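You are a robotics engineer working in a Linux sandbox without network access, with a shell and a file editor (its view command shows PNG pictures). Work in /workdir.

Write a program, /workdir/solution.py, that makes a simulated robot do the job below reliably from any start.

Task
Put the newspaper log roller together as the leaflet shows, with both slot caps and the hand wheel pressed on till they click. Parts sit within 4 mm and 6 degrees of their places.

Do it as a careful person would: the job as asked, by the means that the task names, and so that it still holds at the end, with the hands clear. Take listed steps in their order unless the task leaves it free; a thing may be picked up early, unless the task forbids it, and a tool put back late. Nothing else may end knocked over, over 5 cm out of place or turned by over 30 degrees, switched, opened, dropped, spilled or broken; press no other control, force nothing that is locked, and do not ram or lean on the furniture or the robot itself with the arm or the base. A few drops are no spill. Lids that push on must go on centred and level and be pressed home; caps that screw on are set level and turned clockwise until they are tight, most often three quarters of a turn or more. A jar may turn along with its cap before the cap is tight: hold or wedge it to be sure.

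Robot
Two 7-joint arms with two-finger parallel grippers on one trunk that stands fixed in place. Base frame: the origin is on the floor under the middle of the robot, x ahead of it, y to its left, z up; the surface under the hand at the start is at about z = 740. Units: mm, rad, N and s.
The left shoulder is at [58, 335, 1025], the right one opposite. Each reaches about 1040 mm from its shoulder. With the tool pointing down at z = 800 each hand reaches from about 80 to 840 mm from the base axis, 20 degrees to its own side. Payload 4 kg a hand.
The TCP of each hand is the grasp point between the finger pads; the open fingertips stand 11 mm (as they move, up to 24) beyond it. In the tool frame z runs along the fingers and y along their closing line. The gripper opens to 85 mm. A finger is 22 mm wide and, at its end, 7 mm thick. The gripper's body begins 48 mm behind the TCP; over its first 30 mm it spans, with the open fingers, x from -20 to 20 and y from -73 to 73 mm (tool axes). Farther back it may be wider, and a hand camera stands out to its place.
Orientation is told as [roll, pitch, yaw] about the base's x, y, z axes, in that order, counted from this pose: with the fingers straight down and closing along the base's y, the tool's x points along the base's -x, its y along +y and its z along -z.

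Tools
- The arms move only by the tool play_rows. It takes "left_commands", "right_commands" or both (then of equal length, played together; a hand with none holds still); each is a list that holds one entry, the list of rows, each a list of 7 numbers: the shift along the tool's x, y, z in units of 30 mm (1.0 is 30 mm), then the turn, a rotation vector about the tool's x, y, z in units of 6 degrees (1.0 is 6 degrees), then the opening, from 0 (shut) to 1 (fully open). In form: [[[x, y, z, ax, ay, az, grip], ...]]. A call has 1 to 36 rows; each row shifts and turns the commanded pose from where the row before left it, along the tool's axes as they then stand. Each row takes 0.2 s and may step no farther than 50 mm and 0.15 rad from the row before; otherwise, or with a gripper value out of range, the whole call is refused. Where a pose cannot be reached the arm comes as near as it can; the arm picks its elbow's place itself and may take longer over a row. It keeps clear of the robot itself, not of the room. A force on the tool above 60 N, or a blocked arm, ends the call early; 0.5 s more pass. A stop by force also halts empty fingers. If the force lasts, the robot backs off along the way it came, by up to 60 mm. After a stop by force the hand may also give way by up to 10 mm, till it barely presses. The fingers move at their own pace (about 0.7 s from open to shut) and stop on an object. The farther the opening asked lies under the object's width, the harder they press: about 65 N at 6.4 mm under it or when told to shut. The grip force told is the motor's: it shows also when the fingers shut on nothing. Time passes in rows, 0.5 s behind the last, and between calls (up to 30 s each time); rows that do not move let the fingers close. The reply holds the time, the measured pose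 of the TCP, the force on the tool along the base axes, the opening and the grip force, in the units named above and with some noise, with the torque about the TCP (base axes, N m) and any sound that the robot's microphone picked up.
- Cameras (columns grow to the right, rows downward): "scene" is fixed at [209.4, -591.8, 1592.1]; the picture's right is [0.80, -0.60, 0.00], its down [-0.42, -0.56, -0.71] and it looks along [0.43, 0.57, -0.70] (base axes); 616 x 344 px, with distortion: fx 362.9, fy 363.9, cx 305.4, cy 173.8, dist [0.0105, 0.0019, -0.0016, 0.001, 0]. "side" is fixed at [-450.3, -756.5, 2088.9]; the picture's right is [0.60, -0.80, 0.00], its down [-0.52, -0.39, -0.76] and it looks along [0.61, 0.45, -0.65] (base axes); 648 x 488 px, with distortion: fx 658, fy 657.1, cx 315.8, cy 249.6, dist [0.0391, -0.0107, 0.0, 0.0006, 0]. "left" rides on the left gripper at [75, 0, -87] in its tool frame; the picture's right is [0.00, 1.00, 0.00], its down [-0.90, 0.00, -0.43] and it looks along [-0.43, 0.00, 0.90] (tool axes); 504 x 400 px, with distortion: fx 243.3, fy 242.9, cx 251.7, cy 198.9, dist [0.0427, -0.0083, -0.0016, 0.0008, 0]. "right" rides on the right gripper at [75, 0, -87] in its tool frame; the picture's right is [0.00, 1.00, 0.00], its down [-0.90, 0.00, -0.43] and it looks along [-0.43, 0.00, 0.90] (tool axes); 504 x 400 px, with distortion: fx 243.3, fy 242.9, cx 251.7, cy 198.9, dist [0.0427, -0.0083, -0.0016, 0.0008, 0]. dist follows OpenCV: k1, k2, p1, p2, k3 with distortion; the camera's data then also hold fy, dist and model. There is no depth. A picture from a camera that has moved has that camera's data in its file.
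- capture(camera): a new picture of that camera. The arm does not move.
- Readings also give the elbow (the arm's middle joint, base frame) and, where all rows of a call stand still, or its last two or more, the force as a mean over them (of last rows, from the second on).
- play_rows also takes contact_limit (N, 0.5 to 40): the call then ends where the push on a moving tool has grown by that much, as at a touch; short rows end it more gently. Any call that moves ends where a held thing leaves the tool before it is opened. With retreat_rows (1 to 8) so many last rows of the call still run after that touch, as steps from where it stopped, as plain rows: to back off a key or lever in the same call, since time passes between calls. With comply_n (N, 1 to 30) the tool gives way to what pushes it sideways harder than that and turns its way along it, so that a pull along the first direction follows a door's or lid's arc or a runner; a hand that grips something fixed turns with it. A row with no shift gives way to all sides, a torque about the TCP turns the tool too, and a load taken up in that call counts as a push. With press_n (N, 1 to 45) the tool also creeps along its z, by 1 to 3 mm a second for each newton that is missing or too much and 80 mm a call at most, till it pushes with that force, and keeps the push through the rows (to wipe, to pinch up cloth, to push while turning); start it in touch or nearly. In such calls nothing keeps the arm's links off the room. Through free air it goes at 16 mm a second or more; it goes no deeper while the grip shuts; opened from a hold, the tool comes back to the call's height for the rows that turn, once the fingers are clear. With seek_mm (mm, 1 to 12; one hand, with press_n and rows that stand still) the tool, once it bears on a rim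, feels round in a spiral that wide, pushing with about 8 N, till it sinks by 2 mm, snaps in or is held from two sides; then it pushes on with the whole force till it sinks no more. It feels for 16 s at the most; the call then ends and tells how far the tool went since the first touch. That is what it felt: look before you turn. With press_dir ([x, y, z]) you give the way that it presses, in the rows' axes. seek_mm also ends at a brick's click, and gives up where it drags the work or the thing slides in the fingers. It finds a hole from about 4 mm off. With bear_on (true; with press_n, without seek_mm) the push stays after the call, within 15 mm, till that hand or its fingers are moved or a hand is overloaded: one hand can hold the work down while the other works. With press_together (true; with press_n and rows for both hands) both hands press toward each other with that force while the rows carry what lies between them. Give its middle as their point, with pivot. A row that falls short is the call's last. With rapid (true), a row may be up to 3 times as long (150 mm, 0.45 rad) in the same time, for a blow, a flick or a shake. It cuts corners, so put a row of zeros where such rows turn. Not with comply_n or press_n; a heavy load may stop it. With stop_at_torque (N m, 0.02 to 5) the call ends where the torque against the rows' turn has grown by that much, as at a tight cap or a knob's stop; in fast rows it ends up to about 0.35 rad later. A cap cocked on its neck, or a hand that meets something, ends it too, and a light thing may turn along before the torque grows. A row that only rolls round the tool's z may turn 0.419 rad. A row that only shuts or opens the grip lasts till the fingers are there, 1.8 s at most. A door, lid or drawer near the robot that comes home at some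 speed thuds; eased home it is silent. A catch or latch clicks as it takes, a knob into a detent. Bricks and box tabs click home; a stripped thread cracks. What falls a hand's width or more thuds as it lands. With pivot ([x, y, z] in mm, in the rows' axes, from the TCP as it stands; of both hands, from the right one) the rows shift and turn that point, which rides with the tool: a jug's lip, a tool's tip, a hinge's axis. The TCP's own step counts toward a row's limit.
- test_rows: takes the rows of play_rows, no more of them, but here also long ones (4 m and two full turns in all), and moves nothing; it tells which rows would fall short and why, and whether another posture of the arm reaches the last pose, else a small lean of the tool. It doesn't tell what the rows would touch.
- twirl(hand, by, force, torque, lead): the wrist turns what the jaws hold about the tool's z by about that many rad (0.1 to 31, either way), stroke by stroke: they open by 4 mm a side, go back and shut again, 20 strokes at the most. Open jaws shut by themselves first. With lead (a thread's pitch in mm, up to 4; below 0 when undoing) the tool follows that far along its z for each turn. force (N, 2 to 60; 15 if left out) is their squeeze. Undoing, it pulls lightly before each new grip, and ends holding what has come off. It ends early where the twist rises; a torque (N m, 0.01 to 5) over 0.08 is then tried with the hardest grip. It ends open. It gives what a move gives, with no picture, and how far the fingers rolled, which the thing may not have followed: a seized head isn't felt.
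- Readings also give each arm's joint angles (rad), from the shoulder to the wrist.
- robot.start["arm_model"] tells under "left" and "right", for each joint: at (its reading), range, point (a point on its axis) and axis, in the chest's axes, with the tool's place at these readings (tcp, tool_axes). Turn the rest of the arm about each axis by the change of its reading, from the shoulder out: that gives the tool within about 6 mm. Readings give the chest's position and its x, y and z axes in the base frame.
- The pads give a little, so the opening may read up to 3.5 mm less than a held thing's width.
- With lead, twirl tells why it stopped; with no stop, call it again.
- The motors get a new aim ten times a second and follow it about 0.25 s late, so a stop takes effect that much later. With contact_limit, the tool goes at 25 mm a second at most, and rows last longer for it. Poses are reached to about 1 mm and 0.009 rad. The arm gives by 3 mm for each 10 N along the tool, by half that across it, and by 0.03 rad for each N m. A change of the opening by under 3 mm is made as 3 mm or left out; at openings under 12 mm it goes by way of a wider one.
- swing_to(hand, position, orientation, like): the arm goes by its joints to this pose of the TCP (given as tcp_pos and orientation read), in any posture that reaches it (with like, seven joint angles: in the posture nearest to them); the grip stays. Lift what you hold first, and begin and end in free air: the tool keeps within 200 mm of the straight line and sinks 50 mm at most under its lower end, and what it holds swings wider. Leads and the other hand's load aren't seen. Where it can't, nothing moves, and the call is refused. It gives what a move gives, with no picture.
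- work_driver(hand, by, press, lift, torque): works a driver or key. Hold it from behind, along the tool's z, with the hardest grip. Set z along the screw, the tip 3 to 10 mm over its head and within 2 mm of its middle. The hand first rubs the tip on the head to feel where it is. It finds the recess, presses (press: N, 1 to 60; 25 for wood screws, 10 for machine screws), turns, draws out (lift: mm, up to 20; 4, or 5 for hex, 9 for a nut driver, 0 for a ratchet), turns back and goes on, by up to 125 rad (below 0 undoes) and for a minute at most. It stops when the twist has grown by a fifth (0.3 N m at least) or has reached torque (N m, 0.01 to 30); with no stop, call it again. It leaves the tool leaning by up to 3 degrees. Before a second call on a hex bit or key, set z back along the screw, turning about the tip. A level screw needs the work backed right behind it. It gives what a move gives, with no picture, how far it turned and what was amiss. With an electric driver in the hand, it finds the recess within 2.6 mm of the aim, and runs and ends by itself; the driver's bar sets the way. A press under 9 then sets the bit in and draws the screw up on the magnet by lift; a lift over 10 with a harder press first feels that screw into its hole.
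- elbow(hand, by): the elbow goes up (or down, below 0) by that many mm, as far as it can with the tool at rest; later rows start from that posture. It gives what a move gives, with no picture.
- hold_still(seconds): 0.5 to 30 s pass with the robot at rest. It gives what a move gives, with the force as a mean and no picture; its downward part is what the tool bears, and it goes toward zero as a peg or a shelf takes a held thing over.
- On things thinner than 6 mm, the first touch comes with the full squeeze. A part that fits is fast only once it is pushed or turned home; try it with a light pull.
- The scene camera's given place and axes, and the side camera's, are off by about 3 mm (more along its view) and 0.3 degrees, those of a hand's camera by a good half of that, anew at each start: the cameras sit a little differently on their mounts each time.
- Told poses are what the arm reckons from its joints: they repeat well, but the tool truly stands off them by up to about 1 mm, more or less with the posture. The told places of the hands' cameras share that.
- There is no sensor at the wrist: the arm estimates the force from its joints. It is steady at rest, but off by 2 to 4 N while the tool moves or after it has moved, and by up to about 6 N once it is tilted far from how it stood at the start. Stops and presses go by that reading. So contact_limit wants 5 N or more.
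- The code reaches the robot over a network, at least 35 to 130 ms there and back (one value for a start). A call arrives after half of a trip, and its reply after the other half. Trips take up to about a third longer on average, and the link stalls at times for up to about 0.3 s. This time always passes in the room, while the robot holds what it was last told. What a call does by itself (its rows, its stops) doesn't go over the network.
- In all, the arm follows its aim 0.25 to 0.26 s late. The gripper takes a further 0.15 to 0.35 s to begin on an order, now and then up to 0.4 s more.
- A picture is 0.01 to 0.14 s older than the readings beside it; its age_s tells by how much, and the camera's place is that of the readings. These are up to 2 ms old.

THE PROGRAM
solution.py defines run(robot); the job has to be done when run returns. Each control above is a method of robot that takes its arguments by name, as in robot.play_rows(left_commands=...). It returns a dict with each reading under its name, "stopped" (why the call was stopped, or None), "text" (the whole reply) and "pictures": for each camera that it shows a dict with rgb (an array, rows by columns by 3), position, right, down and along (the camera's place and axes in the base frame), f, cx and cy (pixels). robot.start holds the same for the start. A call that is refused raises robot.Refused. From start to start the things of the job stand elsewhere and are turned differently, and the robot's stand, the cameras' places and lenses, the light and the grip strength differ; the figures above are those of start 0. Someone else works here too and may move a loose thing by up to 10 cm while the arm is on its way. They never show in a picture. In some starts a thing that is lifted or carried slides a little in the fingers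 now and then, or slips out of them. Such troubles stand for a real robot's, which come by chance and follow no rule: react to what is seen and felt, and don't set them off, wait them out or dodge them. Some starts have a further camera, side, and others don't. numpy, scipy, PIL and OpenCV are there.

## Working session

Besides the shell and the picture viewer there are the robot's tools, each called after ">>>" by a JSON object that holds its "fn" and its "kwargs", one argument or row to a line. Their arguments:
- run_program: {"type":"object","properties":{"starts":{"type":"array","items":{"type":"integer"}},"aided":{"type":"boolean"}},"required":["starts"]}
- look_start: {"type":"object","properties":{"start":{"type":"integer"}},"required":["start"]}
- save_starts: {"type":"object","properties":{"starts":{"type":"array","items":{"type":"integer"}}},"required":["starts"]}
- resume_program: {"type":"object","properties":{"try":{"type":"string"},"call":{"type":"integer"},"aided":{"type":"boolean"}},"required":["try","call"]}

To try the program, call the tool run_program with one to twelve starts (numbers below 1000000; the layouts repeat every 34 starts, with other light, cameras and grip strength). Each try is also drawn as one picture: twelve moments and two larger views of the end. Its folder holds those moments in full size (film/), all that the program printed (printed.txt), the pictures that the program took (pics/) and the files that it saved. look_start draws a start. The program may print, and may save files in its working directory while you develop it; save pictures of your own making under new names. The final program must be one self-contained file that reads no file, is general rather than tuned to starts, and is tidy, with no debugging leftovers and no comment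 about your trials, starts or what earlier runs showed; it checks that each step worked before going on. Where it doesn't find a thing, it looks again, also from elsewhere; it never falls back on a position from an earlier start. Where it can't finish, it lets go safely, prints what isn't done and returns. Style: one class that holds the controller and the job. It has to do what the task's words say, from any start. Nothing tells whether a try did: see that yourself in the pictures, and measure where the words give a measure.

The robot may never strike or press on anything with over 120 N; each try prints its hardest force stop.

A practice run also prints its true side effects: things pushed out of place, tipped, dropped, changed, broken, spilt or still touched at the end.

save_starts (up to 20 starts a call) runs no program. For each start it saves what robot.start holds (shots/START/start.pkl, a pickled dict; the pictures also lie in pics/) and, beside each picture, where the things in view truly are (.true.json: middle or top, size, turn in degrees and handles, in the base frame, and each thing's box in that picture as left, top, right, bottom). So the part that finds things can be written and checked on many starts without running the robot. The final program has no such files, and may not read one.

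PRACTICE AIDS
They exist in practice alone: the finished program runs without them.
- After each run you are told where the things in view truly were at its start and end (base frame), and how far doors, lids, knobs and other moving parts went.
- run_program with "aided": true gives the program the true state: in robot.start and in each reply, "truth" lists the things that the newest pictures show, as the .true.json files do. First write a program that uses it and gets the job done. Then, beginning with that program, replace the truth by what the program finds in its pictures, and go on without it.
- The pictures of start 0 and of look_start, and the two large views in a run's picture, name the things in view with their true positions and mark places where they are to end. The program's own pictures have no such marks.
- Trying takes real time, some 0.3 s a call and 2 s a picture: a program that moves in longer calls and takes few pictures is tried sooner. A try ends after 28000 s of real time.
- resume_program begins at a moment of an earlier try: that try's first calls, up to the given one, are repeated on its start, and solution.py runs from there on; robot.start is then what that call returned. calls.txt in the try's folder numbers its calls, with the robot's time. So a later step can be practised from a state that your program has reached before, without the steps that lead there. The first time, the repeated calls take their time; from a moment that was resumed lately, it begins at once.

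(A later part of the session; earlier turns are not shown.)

```bash
cd /workdir && sed -n 300,570p src/c_vision.py
```

```text
                weights, origin = template(view, kind.shape, T)
                if area < 0.15 * (weights > 0).sum() or max(weights.shape) > margin:
                    break
                slack = np.minimum(np.abs([width, height] - np.array(weights.shape[::-1])) // 2 + 12, 100)
                x, y = np.maximum(origin - slack + margin, 0)
                window = signs[y:y + weights.shape[0] + 2 * slack[1], x:x + weights.shape[1] + 2 * slack[0]]
                _, score, _, at = cv2.minMaxLoc(cv2.matchTemplate(window, weights, cv2.TM_CCORR))
                if score > 0.3:
                    pixel = project(view, spot[None])[0] + np.add(at, (x, y)) - margin - origin
                    T[:3, 3] += on_level(view, pixel, spot[2]) - spot
                    result.append(thing_at(kind, T, way, score))
    return result


def mismatch(kind, A, B):
    """The distance and the least angle between two poses of a thing, counting its look-alike attitudes."""
    relative = A[:3, :3].T @ B[:3, :3]
    best = max(np.trace(relative @ twin[:3, :3]) for twin in kind.twins)
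    return norm(A[:3, 3] - B[:3, 3]), np.degrees(np.arccos(np.clip((best - 1) / 2, -1, 1)))


def in_place(part, T, slack=3.3):
    return np.less(mismatch(part.kind, part.T, T), (slack, 5)).all()


def fitted(guess, views, others):
    """Fits a rough pose to these views, and notes them and its score."""
    others = others + rests_of([guess])
    fit([(view, guess) for view in views], [lying(guess)], others, 10)
    proof = evidence(guess, views, others)
    guess.score = proof.score * proof.seen / (proof.seen + 0.2) * (1 if guess.way is guess.kind.lies[0] else 0.85)
    guess.views = views
    return guess


def slid(shaft, views, others, flips=(SAME,)):
    """The shaft moved along its axis, and in the best of these attitudes, to where its ends show best."""
    options = [thing_at(shaft.kind, shaft.T @ pose((0, y, 0)) @ flip, shaft.way)
               for y, flip in product(range(-32, 33, 2), flips)]
    others = others + rests_of([shaft])
    return max(options, key=lambda option: evidence(option, views, others).score - apart(option.T, shaft.T)[0] / 1000)


def best_of(rough, views, others):
    """Fits the most likely of these rough poses and returns the one with the best evidence, or None."""
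    tried, best = [], None
    for guess in sorted(rough, key=lambda g: -g.score):
        if any(way is guess.way and np.less(mismatch(guess.kind, T, guess.T), (7, 10)).all() for way, T in tried):
            continue
        tried.append((guess.way, guess.T))
        best = better(best, fitted(guess, views, others))
        if len(tried) == 12 or best.score > 0.78:
            break
    if best and best.kind in SHAFTS:
        best = better(best, fitted(slid(best, views, others, HALF_TURN), views, others))
    return best


def seen_again(part, views, others):
    """The part as these views show it, if it lies about where it did; else None."""
    seen = best_of([thing_at(part.kind, part.T, part.way)], views, others)
    locate([(view, seen) for view in views], lying(seen, 1 + seen.shape.extent / 40, 0.7), others + rests_of([seen]))
    seen.score = evidence(seen, views, others + rests_of([seen])).score
    return seen if seen.score > SURE else None


def better(*things):
    return max(filter(None, things), key=lambda thing: thing.score, default=None)


def find(kind, views, others, hints=(), lies=None):
    """A thing of this kind that these views show on the table besides the known ones, or None."""
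    lies = lies or [way for way in kind.lies if apart(way.T, SAME)[1] < 1]
    best = best_of(hints, views, others)
    if best is None or best.score < 0.7:
        rough = sorted((g for view in views for g in guesses(kind, lies, view, others)), key=lambda g: -g.score)[:150]
        for guess in rough:
            core = carry(guess.T, kind.shape.core[:40])
            shown = np.concatenate([coloured(view, kind.colour, core, others) for view in views])
            guess.score *= (shown.sum() / (len(shown) + 1)) ** 2 * (1 if guess.way is kind.lies[0] else 0.8)
        best = better(best, best_of(rough, views, others))
    return best if best is not None and best.score > LIKELY else None


def clues(view, kind, others):
    """Where the picture has this kind's colour unexplained, and up to what height each pixel may hide a thing."""
    alike, dull = silhouette(view, view.gripper.shape.solids, view.gripper.T), {'dark', 'steel', 'print'}
    cover = np.zeros(alike.shape, np.float32)
    for thing in others:
        for rank, solid in enumerate(thing.shape.solids):
            mask = silhouette(view, [solid], thing.T)
            cover = np.maximum(cover, mask * np.float32(carry(thing.T, solid)[:, 2].max()))
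            colour = thing.kind.colour if rank < len(thing.shape.body) else 'steel'
            if colour == kind.colour or {colour, kind.colour} <= dull:
                alike |= mask
    known, own = (cover > 0).astype(np.uint8), view.colours[kind.colour]
    unsure = (cv2.dilate(alike, np.ones((5, 5))) > 0) | (cv2.dilate(known, np.ones((5, 5))) > known)
    fresh = (patches_of(view, kind) | own & (known > 0)) & ~unsure
    cover[unsure | own & (kind is not SPINDLE)] = np.inf
    return Data(view=view, cover=cover, fresh=cv2.morphologyEx(np.uint8(fresh), cv2.MORPH_OPEN, np.ones((2, 2))) > 0)


def votes(clue, points):
    """+1 for the points that lie before a fresh patch, -1 for those that cannot be part of the thing, else 0."""
    pixels = project(clue.view, points)
    inside = ((pixels > 0) & (pixels < clue.view.size - 1)).all(1)
    columns, rows = (pixels * inside[:, None]).round().astype(int).T
    return inside * np.where(clue.fresh[rows, columns], 1.0, -1.0 * (points[:, 2] > clue.cover[rows, columns]))


def evolve(kind, marks, spot, others, rng):
    """Breeds poses near this spot, in any attitude, till they fill the fresh patches and nothing else."""
    model, eyes, ways = kind.shape, [], []
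    for clue in marks:
        way = rays(clue.view, np.argwhere(clue.fresh)[:, ::-1])
        way = rng.permutation(way[norm(np.cross(way, spot - clue.view.T[:3, 3]), axis=1) < model.radius + 10])[:40]
        eyes, ways = eyes + [clue.view.T[:3, 3]] * len(way), ways + list(way)
    if not ways:
        return []
    eyes, ways, core = np.array(eyes), np.array(ways), model.core[:40] - model.centre
    near = [t for t in others if gap(walls_of([t]), spot[None])[0] < model.radius + 10]

    def merit(places, turns):
        R = turns.as_matrix()
        points = (places[:, None] + core @ R.transpose(0, 2, 1)).reshape(-1, 3)
        filled = sum(votes(clue, points) for clue in marks) / len(marks)
        if near:
            filled -= 2 * (gap(walls_of(near), points) < -1)
        start, way = (eyes - places[:, None]) @ R, ways @ R + 1e-9
        crossings = np.array([(side * model.extent - start) / way for side in (-0.5, 0.5)])
        covered = (crossings.min(0).max(2) < crossings.max(0).min(2)).mean(1)
        sunk = np.maximum(TABLE - points[:, 2], 0)
        return (filled - sunk / 2).reshape(len(places), -1).mean(1) + covered

    count = 1500
    places = spot + rng.normal(0, 0.2 * model.radius, (count, 3))
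    turns = (Rotation.from_rotvec(rng.normal(0, 0.25, (count, 3)))
             * Rotation.from_rotvec(UP * rng.uniform(0, 7, (count, 1)))
             * Rotation.from_matrix([kind.lies[k].T[:3, :3] for k in rng.integers(len(kind.lies), size=count)]))
    for spread in np.geomspace(0.25, 0.015, 14):
        parents = np.repeat(np.argsort(-merit(places, turns))[:25], 12)
        noise = rng.normal(0, spread, (2, len(parents), 3)) * (np.arange(len(parents)) % 12 > 0)[:, None]
        places, turns = places[parents] + 0.5 * model.radius * noise[0], Rotation.from_rotvec(noise[1]) * turns[parents]
    T = pose(places[0], turns[0].as_rotvec())
    return [thing_at(kind, T @ flip @ pose(-model.centre)) for flip in FLIPS]


def hunt(kind, views, others):
    """The thing of this kind that best explains the fresh patches of its colour, however it lies; or None."""
    marks = [clues(view, kind, others) for view in views]
    grid = box(*(np.arange(low, high, 8) for low, high in TABLE_AREA), TABLE + np.arange(6, 150, 12))
    tally = sum(votes(clue, grid) for clue in marks)
    best, rng = None, np.random.default_rng(0)
    for attempt in range(12):
        if best and attempt % 3:
            spot = carry(best.T, kind.shape.centre)
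        elif tally.max() >= 2:
            around = norm(grid - grid[tally.argmax()], axis=1) < 2 * kind.shape.radius
            spot = grid[around & (tally >= 0.7 * tally.max())].mean(0)
            tally[around] = 0
        else:
            break
        shown = [clue for clue in marks if len(in_sight(clue.view, spot[None], []))]
        best = better(best, best_of(evolve(kind, shown, spot, others, rng), [clue.view for clue in shown], others))
        if best and best.score > 0.62 - 0.03 * attempt:
            break
    return best if best and best.score > FAINT else None


def search(kind, views, others, hints):
    """A thing of this kind that lies in any way, on the table or on other things; or None."""
    best = find(kind, views, others, hints, kind.lies)
    return best if best and best.score > 0.6 else better(best, hunt(kind, views, others))


def underside_shade(T, views):
    """How bright the middle of the underside of a cap in this pose is, against its skin; middling if out of sight."""
    def shades(view, points):
        return sample(view.image, project(view, carry(T, points))[None]).mean(2)

    middle = box(np.linspace(-15, 15, 16), np.linspace(-5, 5, 7), (-8,))
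    facing = [view for view in views for way in [view.T[:3, 3] - carry(T, (0, 0, -8))]
              if way @ T[:3, 2] < -0.12 * norm(way) and len(in_sight(view, carry(T, middle), [])) > 80]
    skin = min(np.median(shades(view, CAP.shape.core)) for view in views)
    return min((np.percentile(shades(view, middle), 10) / skin for view in facing), default=0.63)


def settled(kind, T):
    """A thing of this kind that lies on the bare table, as near to this pose as it can."""
    way, twin = max(product([way for way in kind.lies if not way.rest], kind.twins),
                    key=lambda pair: (pair[0].T @ pair[1])[2, :3] @ T[2, :3])
    heading = turn_of(T @ inv(way.T @ twin))[2]
    return thing_at(kind, pose((*T[:2, 3], TABLE), UP * heading) @ way.T, way)


def at_rest(part, views, others):
    """The part as one that lies on the bare table if it nearly does, for its height is hard to see."""
    flat = settled(part.kind, part.T)
    propped = gap(walls_of(others), carry(flat.T, flat.shape.points)).min() < -2
    if part.way or propped or not np.less(mismatch(part.kind, flat.T, part.T), (7, 9)).all():
        return part
    return flat if best_of([flat], views, others).score > 0.7 * part.score else part


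def right_way_up(part, views, others):
    """Settles where the open side of a cap or of the trough is, which their outlines do not tell."""
    if part.kind is TROUGH and part.T[2, 2] < 0:
        part.T = part.T @ UPSIDE_DOWN
    if part.kind is not CAP:
        return part
    rolled = [part.T @ turned(0, angle) for angle in range(0, 360, 90)]
    caps = [best_of([settled(CAP, T) if part.way else thing_at(CAP, T)], views, others) for T in rolled]
    return min(caps, key=lambda cap: underside_shade(cap.T, views))


def overlap(view, thing, others):
    """The share of the thing's outline that has its colour just inside and another just outside."""
    points, along, weight = edges_in_sight(view, thing, others, outline_only=True)
    if not len(points):
        return 0
    pixels, normal, _, _ = find_edges(view, thing.kind.colour, points, along, 1.5)
    body = silhouette(view, thing.shape.body, thing.T)
    sides = [tuple(np.clip(pixels + side * normal, 0, view.size - 1).round().astype(int).T[::-1]) for side in (2, -2)]
    change = [np.subtract(*(mask[side].astype(int) for side in sides))
              for mask in (body, view.colours[thing.kind.colour])]
    direction = np.abs(along @ thing.T[:3, :3]).argmax(1)
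    found, outline = (np.bincount(direction, weight * share, 3) for share in (change[0] * change[1], np.abs(change[0])))
    return (found / np.sqrt(outline + 1)).sum() / max((outline / np.sqrt(outline + 1)).sum(), 1)


def in_fingers(view, held, others):
    """Where a held part is: it may have slid down between the pads, and be turned there if the grasp is in doubt."""
    tool, options = view.gripper.T, []
    play = ((3, 0.3, 3), (0.3, 2.5, 0.3)) if held.doubtful else ((1.5, 0.3, 1.5), 0.3)
    for gripped, slide, turn in product(held.gripped, range(0, 25, 6), (0, -8, 8, -16, 16) if held.doubtful else [0]):
        part = thing_at(held.kind, shifted(tool @ turned(1, turn) @ gripped, -UP * slide))
        locate([(view, part)], freedom([part], tool, *play), others)
        merit = evidence(part, [view], others).score + overlap(view, part, others)
        options.append((merit - 0.015 * apart(part.T, tool @ gripped)[0], part))
    part = max(options, key=lambda option: option[0])[1]
    if held.doubtful and held.kind in SHAFTS:
        part = slid(part, [view], others)
        locate([(view, part)], freedom([part], tool, *play), others)
    return part


def as_seen(view, machine, others):
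    """The things of the machine, moved together to where this view shows them."""
    machine = [Data(**vars(thing)) for thing in machine]
    together = freedom(machine, machine[0].T, (1.3, 1.3, 0.7), (0.05, 0.05, 0.2))
    locate([(view, thing) for thing in machine], together, machine + others)
    return machine


def calibrate(views, base):
    """Corrects these views for how each hand's camera sits on its mount, and returns the corrections."""
    pairs, freedoms, first = [], [lying(base)], {}
    for hand in HANDS:
        own = [view for view in views if view.hand == hand]
        bare = [Data(**{**vars(view), 'gripper': None}) for view in own]
        pads = [(copy, thing_at(Data(colour='white', shape=pad_shape(view.opening)), view.gripper.T))
                for view, copy in zip(own, bare)]
        both = pads + [(view, base) for view in own]
        first[hand] = inv(bare[0].T), bare[0]
        shift, tilt = freedom(own + bare, None, (2.5, 2.5, 3.5), 0), freedom(own + bare, None, 0.7, 0.25)
        locate(pads, shift, [])
        locate(both, tilt, [])
        pairs += both
        freedoms += [shift, tilt] + [freedom([view], None, 0.4, 0.03) for view in own]
    fit(pairs, freedoms, [], 4)
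    return {hand: back @ view.T for hand, (back, view) in first.items()}
```

```bash
cd /workdir && cat src/d_reach.py
```

```text
# Reaching and holding

DOWN = np.diag([-1.0, 1.0, -1.0, 1.0])
UPPER_ARM, FOREARM, WRIST = 420.7, 314.4, 309.5
OPEN = 85
SKEWS = np.array([0, 4, -4, 8, -8, 12, -12, 16, -16])
SKEW_TURNS = [np.array([turned(axis, skew) for skew in SKEWS]) for axis in (0, 1)]


def hand_pose(x, y, z, yaw, lean_x=0, lean_y=0):
    """The tool's pose: fingers down, turned by yaw, then leaned about the base's x and y."""
    return pose((x, y, z), (lean_x, lean_y, 0)) @ pose(turn=(0, 0, yaw)) @ DOWN


def arm_state(shoulder, tools):
    """For tool poses: the way from shoulder to wrist, the yaw that suits the wrist best, and the twist from it."""
    arm = tools[..., :3, 3] - WRIST * tools[..., :3, 2] - shoulder
    easy = np.arctan2(arm[..., 1], arm[..., 0]) + np.pi
    yaw = np.arctan2(-tools[..., 1, 0] - tools[..., 0, 1], tools[..., 1, 1] - tools[..., 0, 0])
    return arm, easy, (yaw - easy + np.pi) % (2 * np.pi) - np.pi


def stance(shoulder, T):
    """The arguments of hand_pose() for this pose, with the yaw that the wrist can reach."""
    _, easy, twist = arm_state(shoulder, T)
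    lean = np.cross(T[:3, 2], UP)
    lean *= np.arctan2(norm(lean), -T[2, 2]) / (norm(lean) + 1e-12)
    return np.r_[T[:3, 3], easy + twist, lean[:2]]


def corner(a, b, opposite):
    """The angle between two sides of a triangle."""
    return np.arccos(np.clip((a * a + b * b - opposite * opposite) / (2 * a * b), -1, 1))


def strain(shoulder, tools, most_twist=2.6):
    """How awkward these tool poses are for the arm; infinite where it cannot take them in its usual posture."""
    arm, _, twist = arm_state(shoulder, tools)
    stretch, level = norm(arm, axis=-1), norm(arm[..., :2], axis=-1)
    rise = np.arctan2(arm[..., 2], level)
    upper, fore = rise + corner(UPPER_ARM, stretch, FOREARM), rise - corner(FOREARM, stretch, UPPER_ARM)
    outward = (arm[..., :2] * tools[..., :2, 2]).sum(-1) / level
    onward = np.cos(fore) * outward + np.sin(fore) * tools[..., 2, 2]
    inward = np.sin(fore) * outward - np.cos(fore) * tools[..., 2, 2]
    lean = np.arccos(np.clip(-tools[..., 2, 2], -1, 1))
    possible = ((stretch > 290) & (stretch < 726) & (upper < 1.42) & (inward > 0.15) & (onward > -0.39)
                & (lean < 1.15) & (np.abs(twist) < most_twist))
    return np.where(possible, (lean / 0.45) ** 2 + (twist / 2.2) ** 4 + np.maximum(stretch - 690, 0) / 50, np.inf)


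def reaches(shoulder, T):
    return np.isfinite(strain(shoulder, T, np.pi))


def within_reach(shoulder, T):
    """This pose, leaned outward or inward as far as the arm needs it; unchanged if no lean helps."""
    axis = np.cross(T[:3, 3] - shoulder, UP)
    leans = np.outer(sorted(0.04 * np.arange(-15, 28), key=abs), axis / norm(axis))
    leaned = np.tile(T, (len(leans), 1, 1))
    leaned[:, :3, :3] = Rotation.from_rotvec(leans).as_matrix() @ T[:3, :3]
    return leaned[reaches(shoulder, leaned).argmax()]


def path(shoulder, poses, step, turn=0.14):
    """The poses, at most so far apart, on the way from the first of these through all others."""
    stances = [stance(shoulder, T) for T in poses]
    for a, b in zip(stances, stances[1:]):
        count = int(max(norm((b - a)[:3]) / step, (abs(b[3] - a[3]) + norm((b - a)[4:])) / turn)) + 1
        yield from (hand_pose(*(a + (b - a) * k / count)) for k in range(1, count + 1))


def clearance(points, tools, things):
    """How near these points of the hand come to the things and the table, in any of these tool poses."""
    least = np.inf
    for tool in tools:
        placed = carry(tool, points)
        least = min(least, placed[:, 2].min() - TABLE)
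        for thing in things:
            local = carry(inv(thing.T), placed)
            near = norm(local - thing.shape.centre, axis=1) < thing.shape.radius + 30
            if near.any():
                least = min(least, gap(thing.shape.walls, local[near]).min())
    return least


def route_for(shoulder, start, target, load, things):
    """That way to the target, straight or from one of its sides, on which the load passes the fewest tall things."""
    hazards = [(walls_of([thing]), corners[:, 2].min(), corners[:, 2].max() - TABLE)
               for thing in things for corners in [carry(thing.T, np.vstack(thing.shape.solids))]]

    def risk(route):
        shadows = np.vstack([carry(T, load) for T in route]) * (1, 1, 0)
        rooms = [(top, gap(walls, shadows + UP * (foot + 4)).reshape(len(route), -1).min(1))
                 for walls, foot, top in hazards]
        near = [(2 + top / 15) * np.clip(1 - room / 50, 0, 1) for top, room in rooms]
        off_limits = [not reaches(shoulder, within_reach(shoulder, T)) for T in route[::3]]
        return len(route) + np.max(near, axis=0).sum() + 30 * sum(off_limits)

    sides = [shifted(target, carry(turned(2, yaw), (distance, 0, 0)))
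             for yaw, distance in product(range(0, 360, 45), (110, 190))]
    detours = [[], *([side] for side in sides), *([shifted(start, (side - start)[:3, 3]), side] for side in sides)]
    return min(([start, *path(shoulder, [start, *detour, target], 25)] for detour in detours), key=risk)


def grasps(kind, hold):
    """The tool's poses in a part's axes for this way to hold it, square and askew, each with a cost.

    A grasp is watched if the hand's camera sees the part's end.
    """
    across, outline = np.eye(3)[hold.axis], np.vstack(kind.shape.body[:1] if kind is SPINDLE else kind.shape.body)
    poses, costs, watched = [], [], []
    for point, (rank, bite), side, angle in product(hold.points, enumerate(hold.bites), (1, -1), range(0, 360, 6)):
        z = turned(hold.axis, angle)[:3, :3] @ -UP
        T = pose(z * (bite - tip_reach(hold.width)))
        T[:3, :3] = np.column_stack([np.cross(side * across, z), side * across, z])
        poses.append(shifted(SKEW_TURNS[1 - hold.axis] @ T, point))
        costs.append(rank + abs(point[1]) / 30 + (hold is not kind.grips[0]))
        corners = carry(inv(poses[-1][0]), outline) - CAMERA
        watched.append((corners[:, 0] < 0.16 * corners[:, 2]).all())
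    return Data(hold=hold, T=np.array(poses), cost=np.array(costs), watched=np.array(watched))


def effort(shoulder, width, tools, shift):
    """The strain of gripping in these poses and of moving on by the shift; infinite where the table is in the way."""
    result = np.maximum(strain(shoulder, tools), strain(shoulder, shifted(tools, shift)))
    points = hand_points(width)
    possible = tools[np.isfinite(result)]
    lowest = (possible[:, 2, :3] @ points[ConvexHull(points).vertices].T).min(1) + possible[:, 2, 3]
    result[np.isfinite(result)] += np.where(lowest > TABLE + 1.5, 0, np.inf)
    return result


def plans(shoulders, ways, part, goal):
    """The grasps with which an arm reaches both the part and its goal, each with its easiest poses at both ends.

    A part on the bare table may be taken with the pads a little askew; it mostly rights itself between them.
    """
    twins = np.array(part.kind.twins)
    count = len(SKEWS) if part.way and not part.way.rest else 1
    skew_costs = np.tile((SKEWS[:count] / 5) ** 2, len(twins))
    for way, hand in product(ways, HANDS):
        ends = effort(shoulders[hand], way.hold.width, goal.T @ twins @ way.T[:, :1], -goal.way * (goal.depth + 7))
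        usable = np.flatnonzero(np.isfinite(ends.min(1)) & (way.watched | bool(goal.lie)))
        takes = (twins[:, None] @ way.T[usable, None, :count]).reshape(len(usable), len(twins) * count, 4, 4)
        starts = effort(shoulders[hand], way.hold.width, part.T @ takes, UP * 25) + skew_costs
        for k, take, start in zip(usable, takes, starts):
            if np.isfinite(least := way.cost[k] + start.min() + ends[k].min() + apart(part.T, goal.T)[0] / 100):
                yield Data(
                    hand=hand, shoulder=shoulders[hand], part=part, goal=goal,
                    hold=way.hold, grasp=way.T[k, 0], cost=least,
                    takes=[(start[i] - start.min(), take[i], way.T[k, i % count]) for i in np.argsort(start)[:30]],
                    twins=[(ends[k, i] - ends[k].min(), twins[i]) for i in np.argsort(ends[k])[:4]])


def completed(plan, things, openings):
    """Gives the plan its easiest poses in which the hand touches nothing else; None if there are none.

    For each pose that was tried on the part, openings keeps how wide the fingers can be there.
    """
    width, goal = plan.hold.width, plan.goal
    others = [thing for thing in things if thing is not plan.part]
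    rise = [UP * height for height in (0, 12, 30, 60)]

    def free(opening, tool, shifts, obstacles, margin):
        return all(clearance(hand_points(opening), [shifted(tool, shift)], obstacles) > margin for shift in shifts)

    def widest(tool):
        if tool.tobytes() not in openings:
            sizes = np.minimum(width + np.array([26, 18, 12]), OPEN).tolist() * free(width, tool, rise[:1], others, 1.5)
            openings[tool.tobytes()] = next((size for size in sizes if free(size, tool, rise, things, 2)), None)
        return openings[tool.tobytes()]

    def arrives(twin, grasp):
        tool = shifted(goal.T @ twin @ grasp, UP * goal.let_go)
        shifts = rise + [-goal.way * (goal.depth + 7)]
        return reaches(plan.shoulder, tool) and free(width + 5, tool, shifts, others, 1.5)

    for first, plan.take, askew in plan.takes:
        if first < np.inf and (opening := widest(plan.part.T @ plan.take)):
            options = [plan.grasp] + [askew] * (not np.allclose(askew, plan.grasp))
            for second, plan.twin in plan.twins:
                if second < np.inf and all(arrives(plan.twin, grasp) for grasp in options):
                    plan.opening, plan.gripped, plan.cost = opening, list(inv(options)), plan.cost + first + second
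                    return plan
            break
    return None


def easiest(options, things, openings):
    """The completed plan of the least cost among these, or None."""
    best = None
    for plan in sorted(options, key=lambda option: option.cost)[:2000]:
        if best and plan.cost >= best.cost:
            break
        if completed(plan, things, openings) and (best is None or plan.cost < best.cost):
            best = plan
    return best
```

```bash
cd /workdir && sed -n 1,270p src/e_job.py
```

```text
# The controller and the job

# Where each hand's camera looks over the table: its place, its yaw and its outward tilt in degrees.
SURVEY = dict(right=[(600, -280, 1150, 180, 12), (770, -300, 1150, 180, 15), (690, -60, 1180, 180, 40),
                     (650, 0, 1150, 180, 12), (650, -20, 1040, 250, 12)],
              left=[(560, 430, 1150, 180, 12), (770, 430, 1150, 180, 18), (740, 170, 1150, 180, 28),
                    (570, 110, 1150, 180, 12), (650, 100, 1040, 110, 12)])
SURVEY_SHIFTS = [(0, 0, 0), (-40, 40, -40), (30, -50, 30)]
# Where a part is aimed across its way in, one attempt after the other.
ATTEMPTS = [(0, 0), (0, 0), (2.5, 0), (-2.5, 0), (0, 2.5), (0, -2.5)]


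class Assembler:
    """Drives the two arms, keeps a model of the table, and works through the leaflet."""

    def __init__(self, robot):
        self.robot, self.state = robot, robot.start
        self.shoulders = {hand: np.array([58, side * 335, 1025.0]) for hand, side in zip(HANDS, (1, -1))}
        self.aims = {hand: self.tool(hand) for hand in HANDS}
        self.openings = dict.fromkeys(HANDS, OPEN)
        self.mounts = dict.fromkeys(HANDS, SAME)
        self.survey_shifts = cycle(SURVEY_SHIFTS)
        self.grasps = {step.kind.name: [grasps(step.kind, hold) for hold in step.kind.grips] for step in STEPS}
        self.machine, self.scenery, self.loose = [], [], []
        self.fallen = {}
        self.hand = self.held = None
        self.clicked = False

    # Moving

    def tool(self, hand=None):
        hand = hand or self.hand
        T = pose(self.state[f'{hand}_tcp_pos'])
        T[:3, :3] = Rotation.from_euler('xyz', self.state[f'{hand}_orientation']).as_matrix()
        return T @ DOWN

    def reading(self, name):
        return self.state[f'{self.hand}_{name}']

    def play(self, changes, **options):
        """Plays these changes of the tool's pose as rows; returns why they were stopped, if they were."""
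        rows = [[*(T[:3, 3] / 30).tolist(), *(turn_of(T) / np.radians(6)).tolist(), self.openings[self.hand] / OPEN]
                for T in changes]
        for first in range(0, len(rows), 36):
            self.state = self.robot.play_rows(**{f'{self.hand}_commands': [rows[first:first + 36]]}, **options)
            self.clicked |= any(word in str(self.state.get('heard')) for word in ('snap', 'click'))
            if self.state['stopped']:
                break
        return self.state['stopped']

    def move(self, *targets, step=40, **options):
        """Moves the tool through these poses; returns why it was stopped, if it was."""
        start = self.aims[self.hand]
        poses = [start, *path(self.shoulders[self.hand], [start, *targets], step)]
        stopped = self.play([inv(a) @ b for a, b in zip(poses, poses[1:])], **options)
        self.aims[self.hand] = self.tool() if stopped else targets[-1]
        return stopped

    def go(self, *targets, **options):
        """Moves through free air, and makes sure that the hand has arrived with its load."""
        distance = apart(self.aims[self.hand], targets[-1])[0]
        stopped = self.move(*targets, **options)
        miss = apart(self.tool(), targets[-1])[0]
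        if distance > 40 or miss > 1.5:
            self.aims[self.hand] = self.tool()
        self.check_load()
        if stopped or miss > 20:
            raise RuntimeError(f'the {self.hand} hand did not arrive ({stopped})')

    def jaws(self, opening):
        self.openings[self.hand] = min(opening, OPEN)
        self.play([SAME, SAME])

    def holding(self):
        return abs(self.reading('grip_width') - self.held.hold.width) < 4 and self.reading('grip_force') > 8

    def check_load(self):
        if self.held and not self.holding():
            raise RuntimeError(f'the {self.held.kind.name} has left the fingers')

    def things(self, but=None):
        loose = [part for part in self.loose if part is not but]
        return self.machine + self.scenery + loose + rests_of(loose)

    def travel(self, target):
        """Goes to this pose, or as far above it as clears everything. A load is carried low."""
        shoulder, start, things = self.shoulders[self.hand], self.aims[self.hand], self.things()
        points = hand_points(round(self.reading('grip_width')))
        route, level = [start, *path(shoulder, [start, target], 25)], max(start[2, 3], target[2, 3])
        if self.held:
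            load = carry(self.held.in_hand, self.held.shape.points[::3])
            route = route_for(shoulder, start, target, load[::4], things)
            points, level = np.vstack([points, load]), min(start[2, 3], target[2, 3])

        def at(T, height):
            return within_reach(shoulder, shifted(T, UP * (height - T[2, 3])))

        def clear_height(T, lowest):
            for height in np.arange(lowest, TABLE + 600, 10):
                if reaches(shoulder, tool := at(T, height)) and clearance(points, [tool], things) > 24:
                    return height
            return lowest

        levels = [start[2, 3], *[level] * (len(route) - 2), target[2, 3]]
        heights = np.array([clear_height(T, lowest) for T, lowest in zip(route, levels)])
        if self.held:
            heights[-1] = levels[-1]
        rows_apart = np.abs(np.subtract.outer(*[np.arange(len(route))] * 2))
        smooth = (heights - (25 if self.held else 0) * np.maximum(rows_apart - 1, 0)).max(1)
        self.go(*(at(T, height) for T, height in zip(route, smooth)), at(target, heights[-1]))
        if not self.held and abs(self.reading('joint angles')[2]) > 0.6:
            self.state = self.robot.elbow(hand=self.hand, by=100)
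            self.aims[self.hand] = self.tool()

    def unwind(self):
        """Turns both wrists away from the ends of their travel."""
        for self.hand, side in (('right', 1), ('left', -1)):
            self.play([pose(turn=UP * side * self.reading('joint angles')[6] / 16)] * 8)
            self.aims[self.hand] = self.tool()

    def park(self):
        """Moves the hand out of the way, and brings an arm that has turned a joint round into its usual posture."""
        side = 1 if self.hand == 'left' else -1
        place, yaw, usual = [400, side * 580, 1060], -side * 2.6, [-side * 0.6, 0.3, 0, 1.5, 0, 1.4, 0]
        with suppress(RuntimeError):
            self.travel(hand_pose(*place, yaw))
        if np.abs(np.subtract(self.reading('joint angles'), usual)).max() > 1.2 and self.tool()[2, 3] > TABLE + 200:
            with suppress(self.robot.Refused):
                self.state = self.robot.swing_to(hand=self.hand, position=place, orientation=[0, 0, yaw], like=usual)
            self.aims[self.hand] = self.tool()
        if norm(self.tool()[:3, 3] - place) > 100:
            raise RuntimeError(f'the {self.hand} hand is stuck')

    def use(self, hand):
        """Makes this hand the working one, after the other has gone out of the way."""
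        if self.hand not in (None, hand):
            self.park()
        self.hand = hand

    # Looking

    def look(self):
        picture = self.robot.capture(camera=self.hand)['pictures'][self.hand]
        return view_of(picture, self.hand, self.tool(), self.reading('grip_width'), self.mounts[self.hand])

    def close_up(self, spot, yaw, distance, aside):
        self.travel(within_reach(self.shoulders[self.hand], hand_pose(*spot, yaw)) @ pose((aside, 0, -distance)))
        return self.look()

    def survey(self):
        """Pictures of the whole table from both hands, each time from other places."""
        views, shift = [], next(self.survey_shifts)
        for hand in ('right', 'left'):
            self.use(hand)
            for *place, yaw, tilt in SURVEY[hand]:
                T = turned(2, yaw) @ turned(1, tilt) @ DOWN
                T = within_reach(self.shoulders[hand], shifted(T, np.add(place, shift) - carry(T, CAMERA)))
                (self.travel if self.machine else self.go)(T)
                views.append(self.look())
        return views

    def take_stock(self):
        """Finds the base, the leaflet's stand and the parts, and calibrates the cameras."""
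        self.unwind()
        for _ in SURVEY_SHIFTS:
            views = self.survey()
            if base := find(BASE, views, []):
                self.mounts = calibrate(views, base)
                self.machine = [base]
                self.scenery = list(filter(None, [find(LEAFLET, views, self.machine)]))
                return self.account_for_parts(views)
        raise RuntimeError('the base is not to be seen')

    def account_for_parts(self, views):
        """Finds the parts in these views, and looks again as long as one is missing: it might be in the way."""
        self.find_parts(views)
        for _ in SURVEY_SHIFTS[1:]:
            if len(self.machine) + len(self.loose) <= len(STEPS):
                self.find_parts(self.survey())

    def find_parts(self, views):
        """Makes sure of the parts that are not yet on the machine, and looks for those that are missing."""
        self.loose = list(filter(None, [seen_again(part, views, self.things(but=part)) for part in self.loose]))
        wanted = [step.kind for step in STEPS[len(self.machine) - 1:]]
        for kind in (TROUGH, CHEEK, WHEEL, ROLLER, SPINDLE, BOARD, CAP):
            for _ in range(sum(k is kind for k in wanted) - sum(part.kind is kind for part in self.loose)):
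                hints = [thing_at(kind, roller.T @ pose((x, 0, -5)) @ twin, kind.lies[0]) for roller in self.loose
                         if kind is SPINDLE and roller.kind is ROLLER for x in (-56, 56) for twin in HALF_TURN]
                found = None if kind.name in self.fallen else find(kind, views, self.things(), hints)
                self.loose += filter(None, [found or self.find_fallen(kind, views)])
        print('found', [(t.kind.name[-5:], t.T[:3, 3].round().tolist(), t.way and [w is t.way for w in t.kind.lies].index(True), round(float(t.score), 2)) for t in self.loose]) #dbg

    def find_fallen(self, kind, views):
        """Finds a part that may lie anyhow, and looks at it closely from four sides."""
        things = self.things()
        part = search(kind, views, things, [thing_at(kind, T, way) for T, way in self.fallen.get(kind.name, [])])
        if part is None:
            return None
        middle = carry(part.T, kind.shape.centre)
        self.use(min(HANDS, key=lambda hand: norm(middle - self.shoulders[hand])))
        self.loose.append(part)
        yaw = arm_state(self.shoulders[self.hand], pose(middle) @ DOWN)[1]
        close = [self.close_up(middle, yaw + twist, 60 + kind.shape.radius, max(100 - kind.shape.radius, 30))
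                 for twist in (-2.3, -0.8, 0.8, 2.3)]
        self.loose.pop()
        for found in (search(kind, close, things, [thing_at(kind, part.T, part.way)]), part):
            if found and found.score > LIKELY:
                return right_way_up(at_rest(found, close, things), close, things)
        return None

    def remeasure(self, part, views):
        """Measures a loose part afresh; tells whether a plan made for it still holds.

        The height of a part that leans on something shows only together with the earlier views of it.
        """
        seen = seen_again(part, views if part.way else part.views + views, self.things(but=part))
        if seen is None or evidence(seen, views[-1:], self.things(but=part) + rests_of([seen])).score < FAINT:
            raise RuntimeError(f'the {part.kind.name} is no longer where it was')
        print('   seen', round(seen.score, 2), round(evidence(seen, views[-1:], self.things(but=part) + rests_of([seen])).score, 2), np.round(mismatch(part.kind, seen.T, part.T), 1), end='') #dbg
        off, part.T = apart(seen.T, part.T), seen.T
        return np.less(off, 8).all()

    def measure_load(self):
        """Measures the held part in the fingers; returns the shift of the machine that this picture shows."""
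        view, held, others = self.look(), self.held, self.scenery + self.loose
        seen = in_fingers(view, held, others)
        held.in_hand = inv(self.tool()) @ seen.T
        base = as_seen(view, self.machine, others + [seen])[0].T
        slide = held.in_hand @ inv(held.gripped[0]) #dbg
        print('\n   load', slide[:3, 3].round(1), np.degrees(turn_of(slide)).round(1), round(evidence(seen, [view], others).score, 2), 'drift', (base - self.machine[0].T)[:3, 3].round(1), end='') #dbg
        return base @ inv(self.machine[0].T)

    def sits_right(self, part):
        """Looks whether the part that was put on the machine last lies where it belongs."""
        yaw, others = stance(self.shoulders[self.hand], self.tool())[3], self.scenery + self.loose
        view = self.close_up(part.T[:3, 3], yaw, 90, 18)
        *_, seen = machine = as_seen(view, self.machine, others)
        wanted = seen.T
        locate([(view, seen)], freedom([seen], None, 1.5, 1.5), machine + others)
        print('   sits', np.round(mismatch(part.kind, seen.T, wanted), 1), (seen.T - wanted)[:3, 3].round(1), round(evidence(seen, [view], machine + others).score, 2), round(evidence(seen, [view], machine + others).seen, 2)) #dbg
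        return in_place(seen, wanted) and evidence(seen, [view], machine + others).score > SURE

    # Picking and placing

    def plan_for(self, parts, goal, openings):
        options = [plan for part in parts for plan in plans(self.shoulders, self.grasps[part.kind.name], part, goal)]
        return easiest(options, self.things(), openings)

    def stopovers(self, part):
        """The ways to set a part down on a free spot of the table that both it and the machine are near to."""
        spots = box(range(380, 640, 20), range(-500, 520, 20), (TABLE + 4,))
        room = np.minimum(gap(walls_of(self.things(but=part)), spots) - part.shape.radius, 90)
        spot = spots[np.argmax(room - norm(spots - part.T[:3, 3], axis=1) / 8)] - UP * 4
        for way, yaw in product([way for way in part.kind.lies if not way.rest], range(0, 360, 30)):
            yield goal_for(part.kind, pose(spot) @ turned(2, yaw) @ way.T, depth=10, lie=way)

    def choose(self, goal):
        """The easiest plan that brings a part to this goal, or else to a stopover where it can be gripped anew."""
        parts = [part for part in self.loose if part.kind is goal.kind]
        if not parts:
            raise RuntimeError(f'the {goal.kind.name} is not to be seen')
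        if goal.kind.name in self.fallen:
            parts = [part for part in parts if part.way is not goal.kind.lies[0]][:1] or parts
        options, openings = [], {}
        if plan := self.plan_for(parts, goal, openings):
            return plan
        for stopover in self.stopovers(parts[0]):
            if first := self.plan_for(parts[:1], stopover, openings):
```

```bash
cd /workdir && sed -n 270,520p src/e_job.py; cat dev/bl2.py dev/ed.py dev/build.py
```

```text
            if first := self.plan_for(parts[:1], stopover, openings):
                second = self.plan_for([thing_at(goal.kind, stopover.T, stopover.lie)], goal, openings)
                options.append((first.cost + (second.cost if second else 50 + apart(stopover.lie.T, SAME)[1]), first))
        if not options:
            raise RuntimeError(f'there is no way to take the {goal.kind.name} up')
        return min(options, key=lambda option: option[0])[1]

    def pick(self, plan):
        """Takes the part up; returns False if it turns out to lie otherwise than planned for."""
        part = plan.part
        print('\n ', round(self.state['t']), part.kind.name, plan.hand, round(plan.cost, 1), plan.hold.width, plan.opening, plan.grasp[:3, 3].round(0), plan.grasp[:3, 2].round(2), len(plan.gripped), 'STOPOVER' * bool(plan.goal.lie)) #dbg
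        self.use(plan.hand)
        self.travel(shifted(part.T @ plan.take, UP * 70))
        self.jaws(plan.opening)
        views = [self.look()]
        if not self.remeasure(part, views):
            return False
        self.go(shifted(part.T @ plan.take, UP * 25), part.T @ plan.take, step=10, contact_limit=12)
        if not self.remeasure(part, views + [self.look()]):
            self.draw_off()
            return False
        self.go(part.T @ plan.take, step=5)
        self.jaws(plan.hold.shut)
        self.loose = [thing for thing in self.loose if thing is not part]
        self.scenery += rests_of([part])
        self.held = Data(kind=part.kind, shape=part.shape, hold=plan.hold, origin=self.aims[self.hand],
                         gripped=plan.gripped, in_hand=plan.gripped[0], doubtful=not part.way,
                         spots=[(part.T, part.way), (plan.goal.T, plan.goal.lie)])
        self.check_load()
        self.go(shifted(self.aims[self.hand], UP * 25), step=9)
        return True

    def line_up(self, plan, offset):
        """Brings the held part before its goal, so far to the side; returns the tool's pose with the part at home."""
        goal, drift = plan.goal, SAME
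        before = -goal.way * (goal.depth + 7)
        aside = offset[0] * goal.T[:3, 0] + offset[1] * np.cross(goal.T[:3, 0], goal.way)

        def home():
            tool = drift @ shifted(goal.T, aside) @ plan.twin @ inv(self.held.in_hand)
            if not reaches(plan.shoulder, shifted(tool, before / 2)):
                raise RuntimeError(f'the {goal.kind.name} has turned too far in the fingers')
            return tool

        self.travel(shifted(home(), before + UP * 25))
        drift = self.measure_load()
        self.go(shifted(home(), before), step=10)
        for _ in range(3):
            drift = self.measure_load()
            off = apart(self.tool(), shifted(home(), before))
            self.go(shifted(home(), before), step=10)
            if np.less(off, (1.5, 1)).all():
                break
        return home()

    def beyond(self, home, way):
        return (self.tool() - home)[:3, 3] @ way

    def insert(self, goal, home):
        """Puts the held part in by feel: till it touches, under a light push, then searching. Tells whether it is in.

        A cheek would turn between the pads in a search.
        """
        way = goal.way

        def inside():
            self.check_load()
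            return goal.lie or -self.beyond(home, way) - goal.let_go < min((goal.depth - goal.let_go) / 2, 7)

        self.move(shifted(home, way * (-goal.let_go or 10)), step=3, contact_limit=8)
        print('\n   inserted', bool(self.state['stopped']), (self.tool() - home)[:3, 3].round(1), self.reading('wrist_force'), self.state.get('heard')) #dbg
        for rows, search in [(6, {})] + [(2, dict(seek_mm=4))] * (goal.kind is not CHEEK):
            if not inside():
                stopped = self.play([SAME] * rows, press_n=10, press_dir=(home[:3, :3].T @ way).tolist(), **search)
                self.aims[self.hand] = shifted(self.tool(), way * (0 if stopped else 5))
                print('   sought' if search else '   pushed', (self.tool() - home)[:3, 3].round(1), self.reading('wrist_force'), self.state.get('heard'), (self.state['stopped'] or '')[30:70]) #dbg
        return inside()

    def press(self, home, way, slack):
        """Pushes on step by step till it clicks, or till the force or the way beyond home has grown too great."""
        for _ in range(14):
            spent = self.beyond(home, way) > slack or way @ self.reading('wrist_force') < -48
            if self.clicked or spent or self.move(shifted(self.aims[self.hand], way * 4), step=2):
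                break
            print('   pressed', round(self.beyond(home, way), 1), self.reading('wrist_force'), self.state.get('heard'), (self.state['stopped'] or '')[:50]) #dbg

    def draw_back(self, home, way):
        """Draws the gripped part back to its home: the cheeks have play in their sockets, and lean when pushed."""
        middle = max(self.beyond(home, way) - 4.5, 0)
        for _ in range(5):
            print('   beyond', round(self.beyond(home, way), 1), self.reading('wrist_force')) #dbg
            if (rest := self.beyond(home, way) - middle) < 0.7:
                break
            self.move(shifted(self.aims[self.hand], -way * np.clip(rest, 1.5, 3)), step=1.5)

    def true_up(self, part, way, off):
        """Grips a fitted part anew that has been pushed about so far along the way, and draws it back."""
        self.use(part.plan.hand)
        self.travel(shifted(part.home, UP * 70))
        self.jaws(part.plan.hold.width + 16)
        self.go(shifted(part.home, way * off + UP * 25), shifted(part.home, way * off), step=10, contact_limit=12)
        self.jaws(part.plan.hold.shut)
        self.draw_back(part.home, way)
        self.release()

    def push_home(self, part, way):
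        """Presses a part that slides in the grip home with the shut fingertips, on the middle of its back."""
        shoulder, middle = self.shoulders[self.hand], part.T[:3, 3]
        back = middle + way * ((carry(part.T, np.vstack(part.shape.body)) - middle) @ way).min()
        tool = hand_pose(*back + UP * 25, stance(shoulder, part.home)[3], *0.3 * np.cross(way, UP)[:2])
        tool = within_reach(shoulder, tool)
        tips = carry(tool, box((-9, 9), (-7, 7), (tip_reach(0),)))
        tool = shifted(tool, back - tips[tips @ way > (tips @ way).max() - 1.5].mean(0))
        self.jaws(0)
        self.travel(shifted(tool, UP * 60 - way * 15))
        self.go(shifted(tool, -way * 15), step=10, contact_limit=12)
        self.move(shifted(tool, way * 10), step=3, contact_limit=8)
        self.press(tool, way, 12)
        self.move(shifted(tool, -way * 15), step=5)
        self.draw_off()
        if part.kind is WHEEL and self.clicked:
            self.true_up(part, way, 3.5)

    def place(self, plan):
        """Puts the held part in its place, lets go of it, and makes sure that it has clicked or sits right."""
        goal, way, self.clicked = plan.goal, plan.goal.way, False
        for offset in ATTEMPTS:
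            home = self.line_up(plan, offset)
            if self.insert(goal, home):
                break
            self.go(shifted(self.tool(), -way * (goal.depth + 12)), step=5)
            self.held.doubtful = True
        else:
            raise RuntimeError(f'the {goal.kind.name} does not go in')
        if goal.click:
            self.press(home, way, goal.click)
        if goal.click or goal.let_go:
            self.move(shifted(home, way * min(self.beyond(home, way), -goal.let_go or np.inf)), step=3)
        if goal.kind is WHEEL and self.clicked:
            self.draw_back(home, way)
        print('   eased', (self.tool() - home)[:3, 3].round(1), self.reading('wrist_force')) #dbg
        part = thing_at(goal.kind, goal.T, goal.lie)
        part.plan, part.home = plan, home
        (self.loose if goal.lie else self.machine).append(part)
        self.release(plan.hold.width)
        if goal.click and not self.clicked:
            self.push_home(part, way)
        if not (goal.lie or (self.clicked if goal.click else self.sits_right(part))):
            self.machine.pop()
            self.fallen[goal.kind.name] = [(goal.T, None)]
            raise RuntimeError(f'the {goal.kind.name} does not sit right')

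    def draw_off(self):
        """Lifts the hand clear of what lies between its fingers, and opens them wide."""
        for rise, step in ((25, 9), (45, 40)):
            if self.aims[self.hand][2, 3] < TABLE + 250:
                self.go(within_reach(self.shoulders[self.hand], shifted(self.aims[self.hand], UP * rise)), step=step)
        self.jaws(OPEN)

    def release(self, width=0):
        self.jaws(max(self.reading('grip_width'), width) + 5)
        self.held = None
        self.draw_off()

    def set_down(self):
        """Puts the held part back where it lay, or on a free spot of the table if it would not go back there easily."""
        held, shoulder, spots = self.held, self.shoulders[self.hand], self.held.spots[:1]
        if held.kind is CHEEK or not spots[0][1]:
            spots = [(goal.T, goal.lie) for goal in self.stopovers(thing_at(held.kind, self.tool() @ held.in_hand))]
        tools = np.array([T @ np.array(held.kind.twins) @ inv(held.in_hand) for T, _ in spots])
        efforts = effort(shoulder, held.hold.width, tools, UP * 25)
        best = np.unravel_index(efforts.argmin(), efforts.shape)
        tool = tools[best] if np.isfinite(efforts[best]) else held.origin
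        held.spots.append(spots[best[0]])
        self.travel(shifted(tool, UP * 35))
        self.move(shifted(tool, UP * 15), shifted(tool, UP * -5), step=4, contact_limit=8)

    def let_go(self):
        """Frees the hand, and notes where its part may be found."""
        if self.held:
            self.fallen[self.held.kind.name] = self.held.spots
            if self.holding():
                self.set_down()
        self.release()

    def recover(self, goal):
        """Lets go and looks where everything is now.

        A part may have dropped right into its place. A shaft that is near it can only lie in both slots.
        """
        self.let_go()
        self.park()
        self.account_for_parts(self.survey())
        for part in self.loose:
            if part.kind is goal.kind and not goal.click and in_place(part, goal.T, 20 if part.kind in SHAFTS else 3.3):
                self.loose = [thing for thing in self.loose if thing is not part]
                self.machine.append(thing_at(goal.kind, goal.T))

    def fit_part(self, step):
        """Brings a part to its place, and starts afresh from a new look whenever something goes wrong."""
        base, done, lost = self.machine[0].T, len(self.machine), False
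        goal = Data(**{**vars(step), 'T': base @ step.T, 'way': base[:3, :3] @ step.way})
        for attempt in range(24):
            try:
                if lost:
                    self.recover(goal)
                    lost = False
                elif self.pick(plan := self.choose(goal)):
                    self.place(plan)
                else:
                    lost = attempt % 4 == 3
            except (RuntimeError, self.robot.Refused) as trouble:
                print(f'{trouble}; looking again')
                print(' TROUBLE', self.state['t'], self.state['stopped'], self.state.get('heard'), self.reading('grip_width'), len(self.robot.log)) #dbg
                lost = True
            if len(self.machine) > done:
                return
        raise RuntimeError(f'the {step.kind.name} could not be fitted')

    def stand_down(self):
        """Leaves both hands empty and clear of everything."""
        try:
            self.let_go()
            self.park()
        except (RuntimeError, self.robot.Refused):
            self.jaws(OPEN)
            self.move(shifted(self.tool(), UP * 100), contact_limit=20)

    def run(self):
        try:
            self.take_stock()
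            for step in STEPS:
                self.fit_part(step)
            *_, far_cap, _, wheel = self.machine
            self.true_up(far_cap, wheel.plan.goal.way, 0)
            print('The log roller is put together.')
        except Exception as trouble:
            import traceback; print(' ' + traceback.format_exc()) #dbg
            left = [f'fitting the {step.kind.name}' for step in STEPS[max(len(self.machine) - 1, 0):]]
            print(f'Stopped: {trouble}. Not done: {", ".join(left or ["setting the cheeks upright"])}.')
        self.let_go() #dbg
        for x, y, yaw, tilt in ((-60, 0, 180, 20), (-20, -100, 180, 15), (-20, 100, 180, 15), (0, -150, 270, 5)): #dbg
            T = turned(2, yaw) @ turned(1, tilt) @ DOWN #dbg
            self.travel(within_reach(self.shoulders[self.hand], shifted(T, self.machine[0].T[:3, 3] + (x, y, 310) - carry(T, CAMERA)))) #dbg
            self.look() #dbg
        self.stand_down()


def run(robot):
    Assembler(robot).run()
# the leaflet's stand on the first surveys
from s0 import *
import s0,multiprocessing as mp,os
def views(f):
    c=pickle.load(open(f,'rb')); D=pickle.load(open('runs/'+f[7:-4]+'/snap.pkl','rb'))[10]
    V=[view_of(q['p'],q['hand'],tool_of(q['st'],q['hand']),q['st'][q['hand']+'_grip_width'],D['mounts'][q['hand']]) for q in c['views']]
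    for v,q in zip(V,c['views']): v.rgb=q['p']['rgb']
    return V,[heavy(D['machine'][0])],[t for t in c['truth'] if t['name']=='leaflet'][0]
def one(f):
    V,M,t=views(f); s0.LIKELY=0; t0=time.process_time()
    b=s0.find(LEAFLET,V,M); true=thing_at(LEAFLET,pose((*t['centre'][:2],TABLE))@turned(2,t['yaw']+90),LEAFLET.lies[0]); g=fitted(thing_at(LEAFLET,true.T,true.way),V,M); e=evidence(g,V,M)
    return '%s:%s %.2f|%.0f %.2f c%.2f e%.2f'%(f[15:-4],b and '%.0f'%apart(b.T,true.T)[0],b.score if b else 0,apart(g.T,true.T)[0],g.score,e.colour,e.edges)
if __name__=='__main__':
    cv2.setNumThreads(1); print(*mp.Pool(2).map(one,sorted(f for a in (sys.argv[1:] or ['']) for f in glob.glob(f'firsts/*{a}*')),1),sep='   ')
def sub(f,a,b,n=1):
    s=open(f).read(); assert s.count(a)>=1,(f,a); open(f,'w').write(s.replace(a,b,n))
def between(f,a,b,new):
    s=open(f).read(); i=s.index(a); j=s.index(b,i) if b else len(s); open(f,'w').write(s[:i]+new+s[j:])
A,B,C,D,J=[f'/workdir/src/{n}.py' for n in('a_geo','b_parts','c_vision','d_reach','e_job')]
import sys,glob
s=''.join(open(f).read() for f in sorted(glob.glob('/workdir/src/*.py')))
if 'final' in sys.argv: s=''.join(l for l in s.splitlines(True) if '#dbg' not in l)
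else:
    drop=next((a[5:] for a in sys.argv if a.startswith('drop=')),'{}'); seed=next((a[5:] for a in sys.argv if a.startswith('seed=')),'0')
    if drop[0]!='{': drop=str(dict.fromkeys('trough cheek spindle roller cap board wheel'.split(),float(drop)))
    s+=f'\n_DROP={drop}; _SEED={seed}\n'+open('/workdir/dev/tail.py').read()
open('/workdir/solution.py','w').write(s)
```

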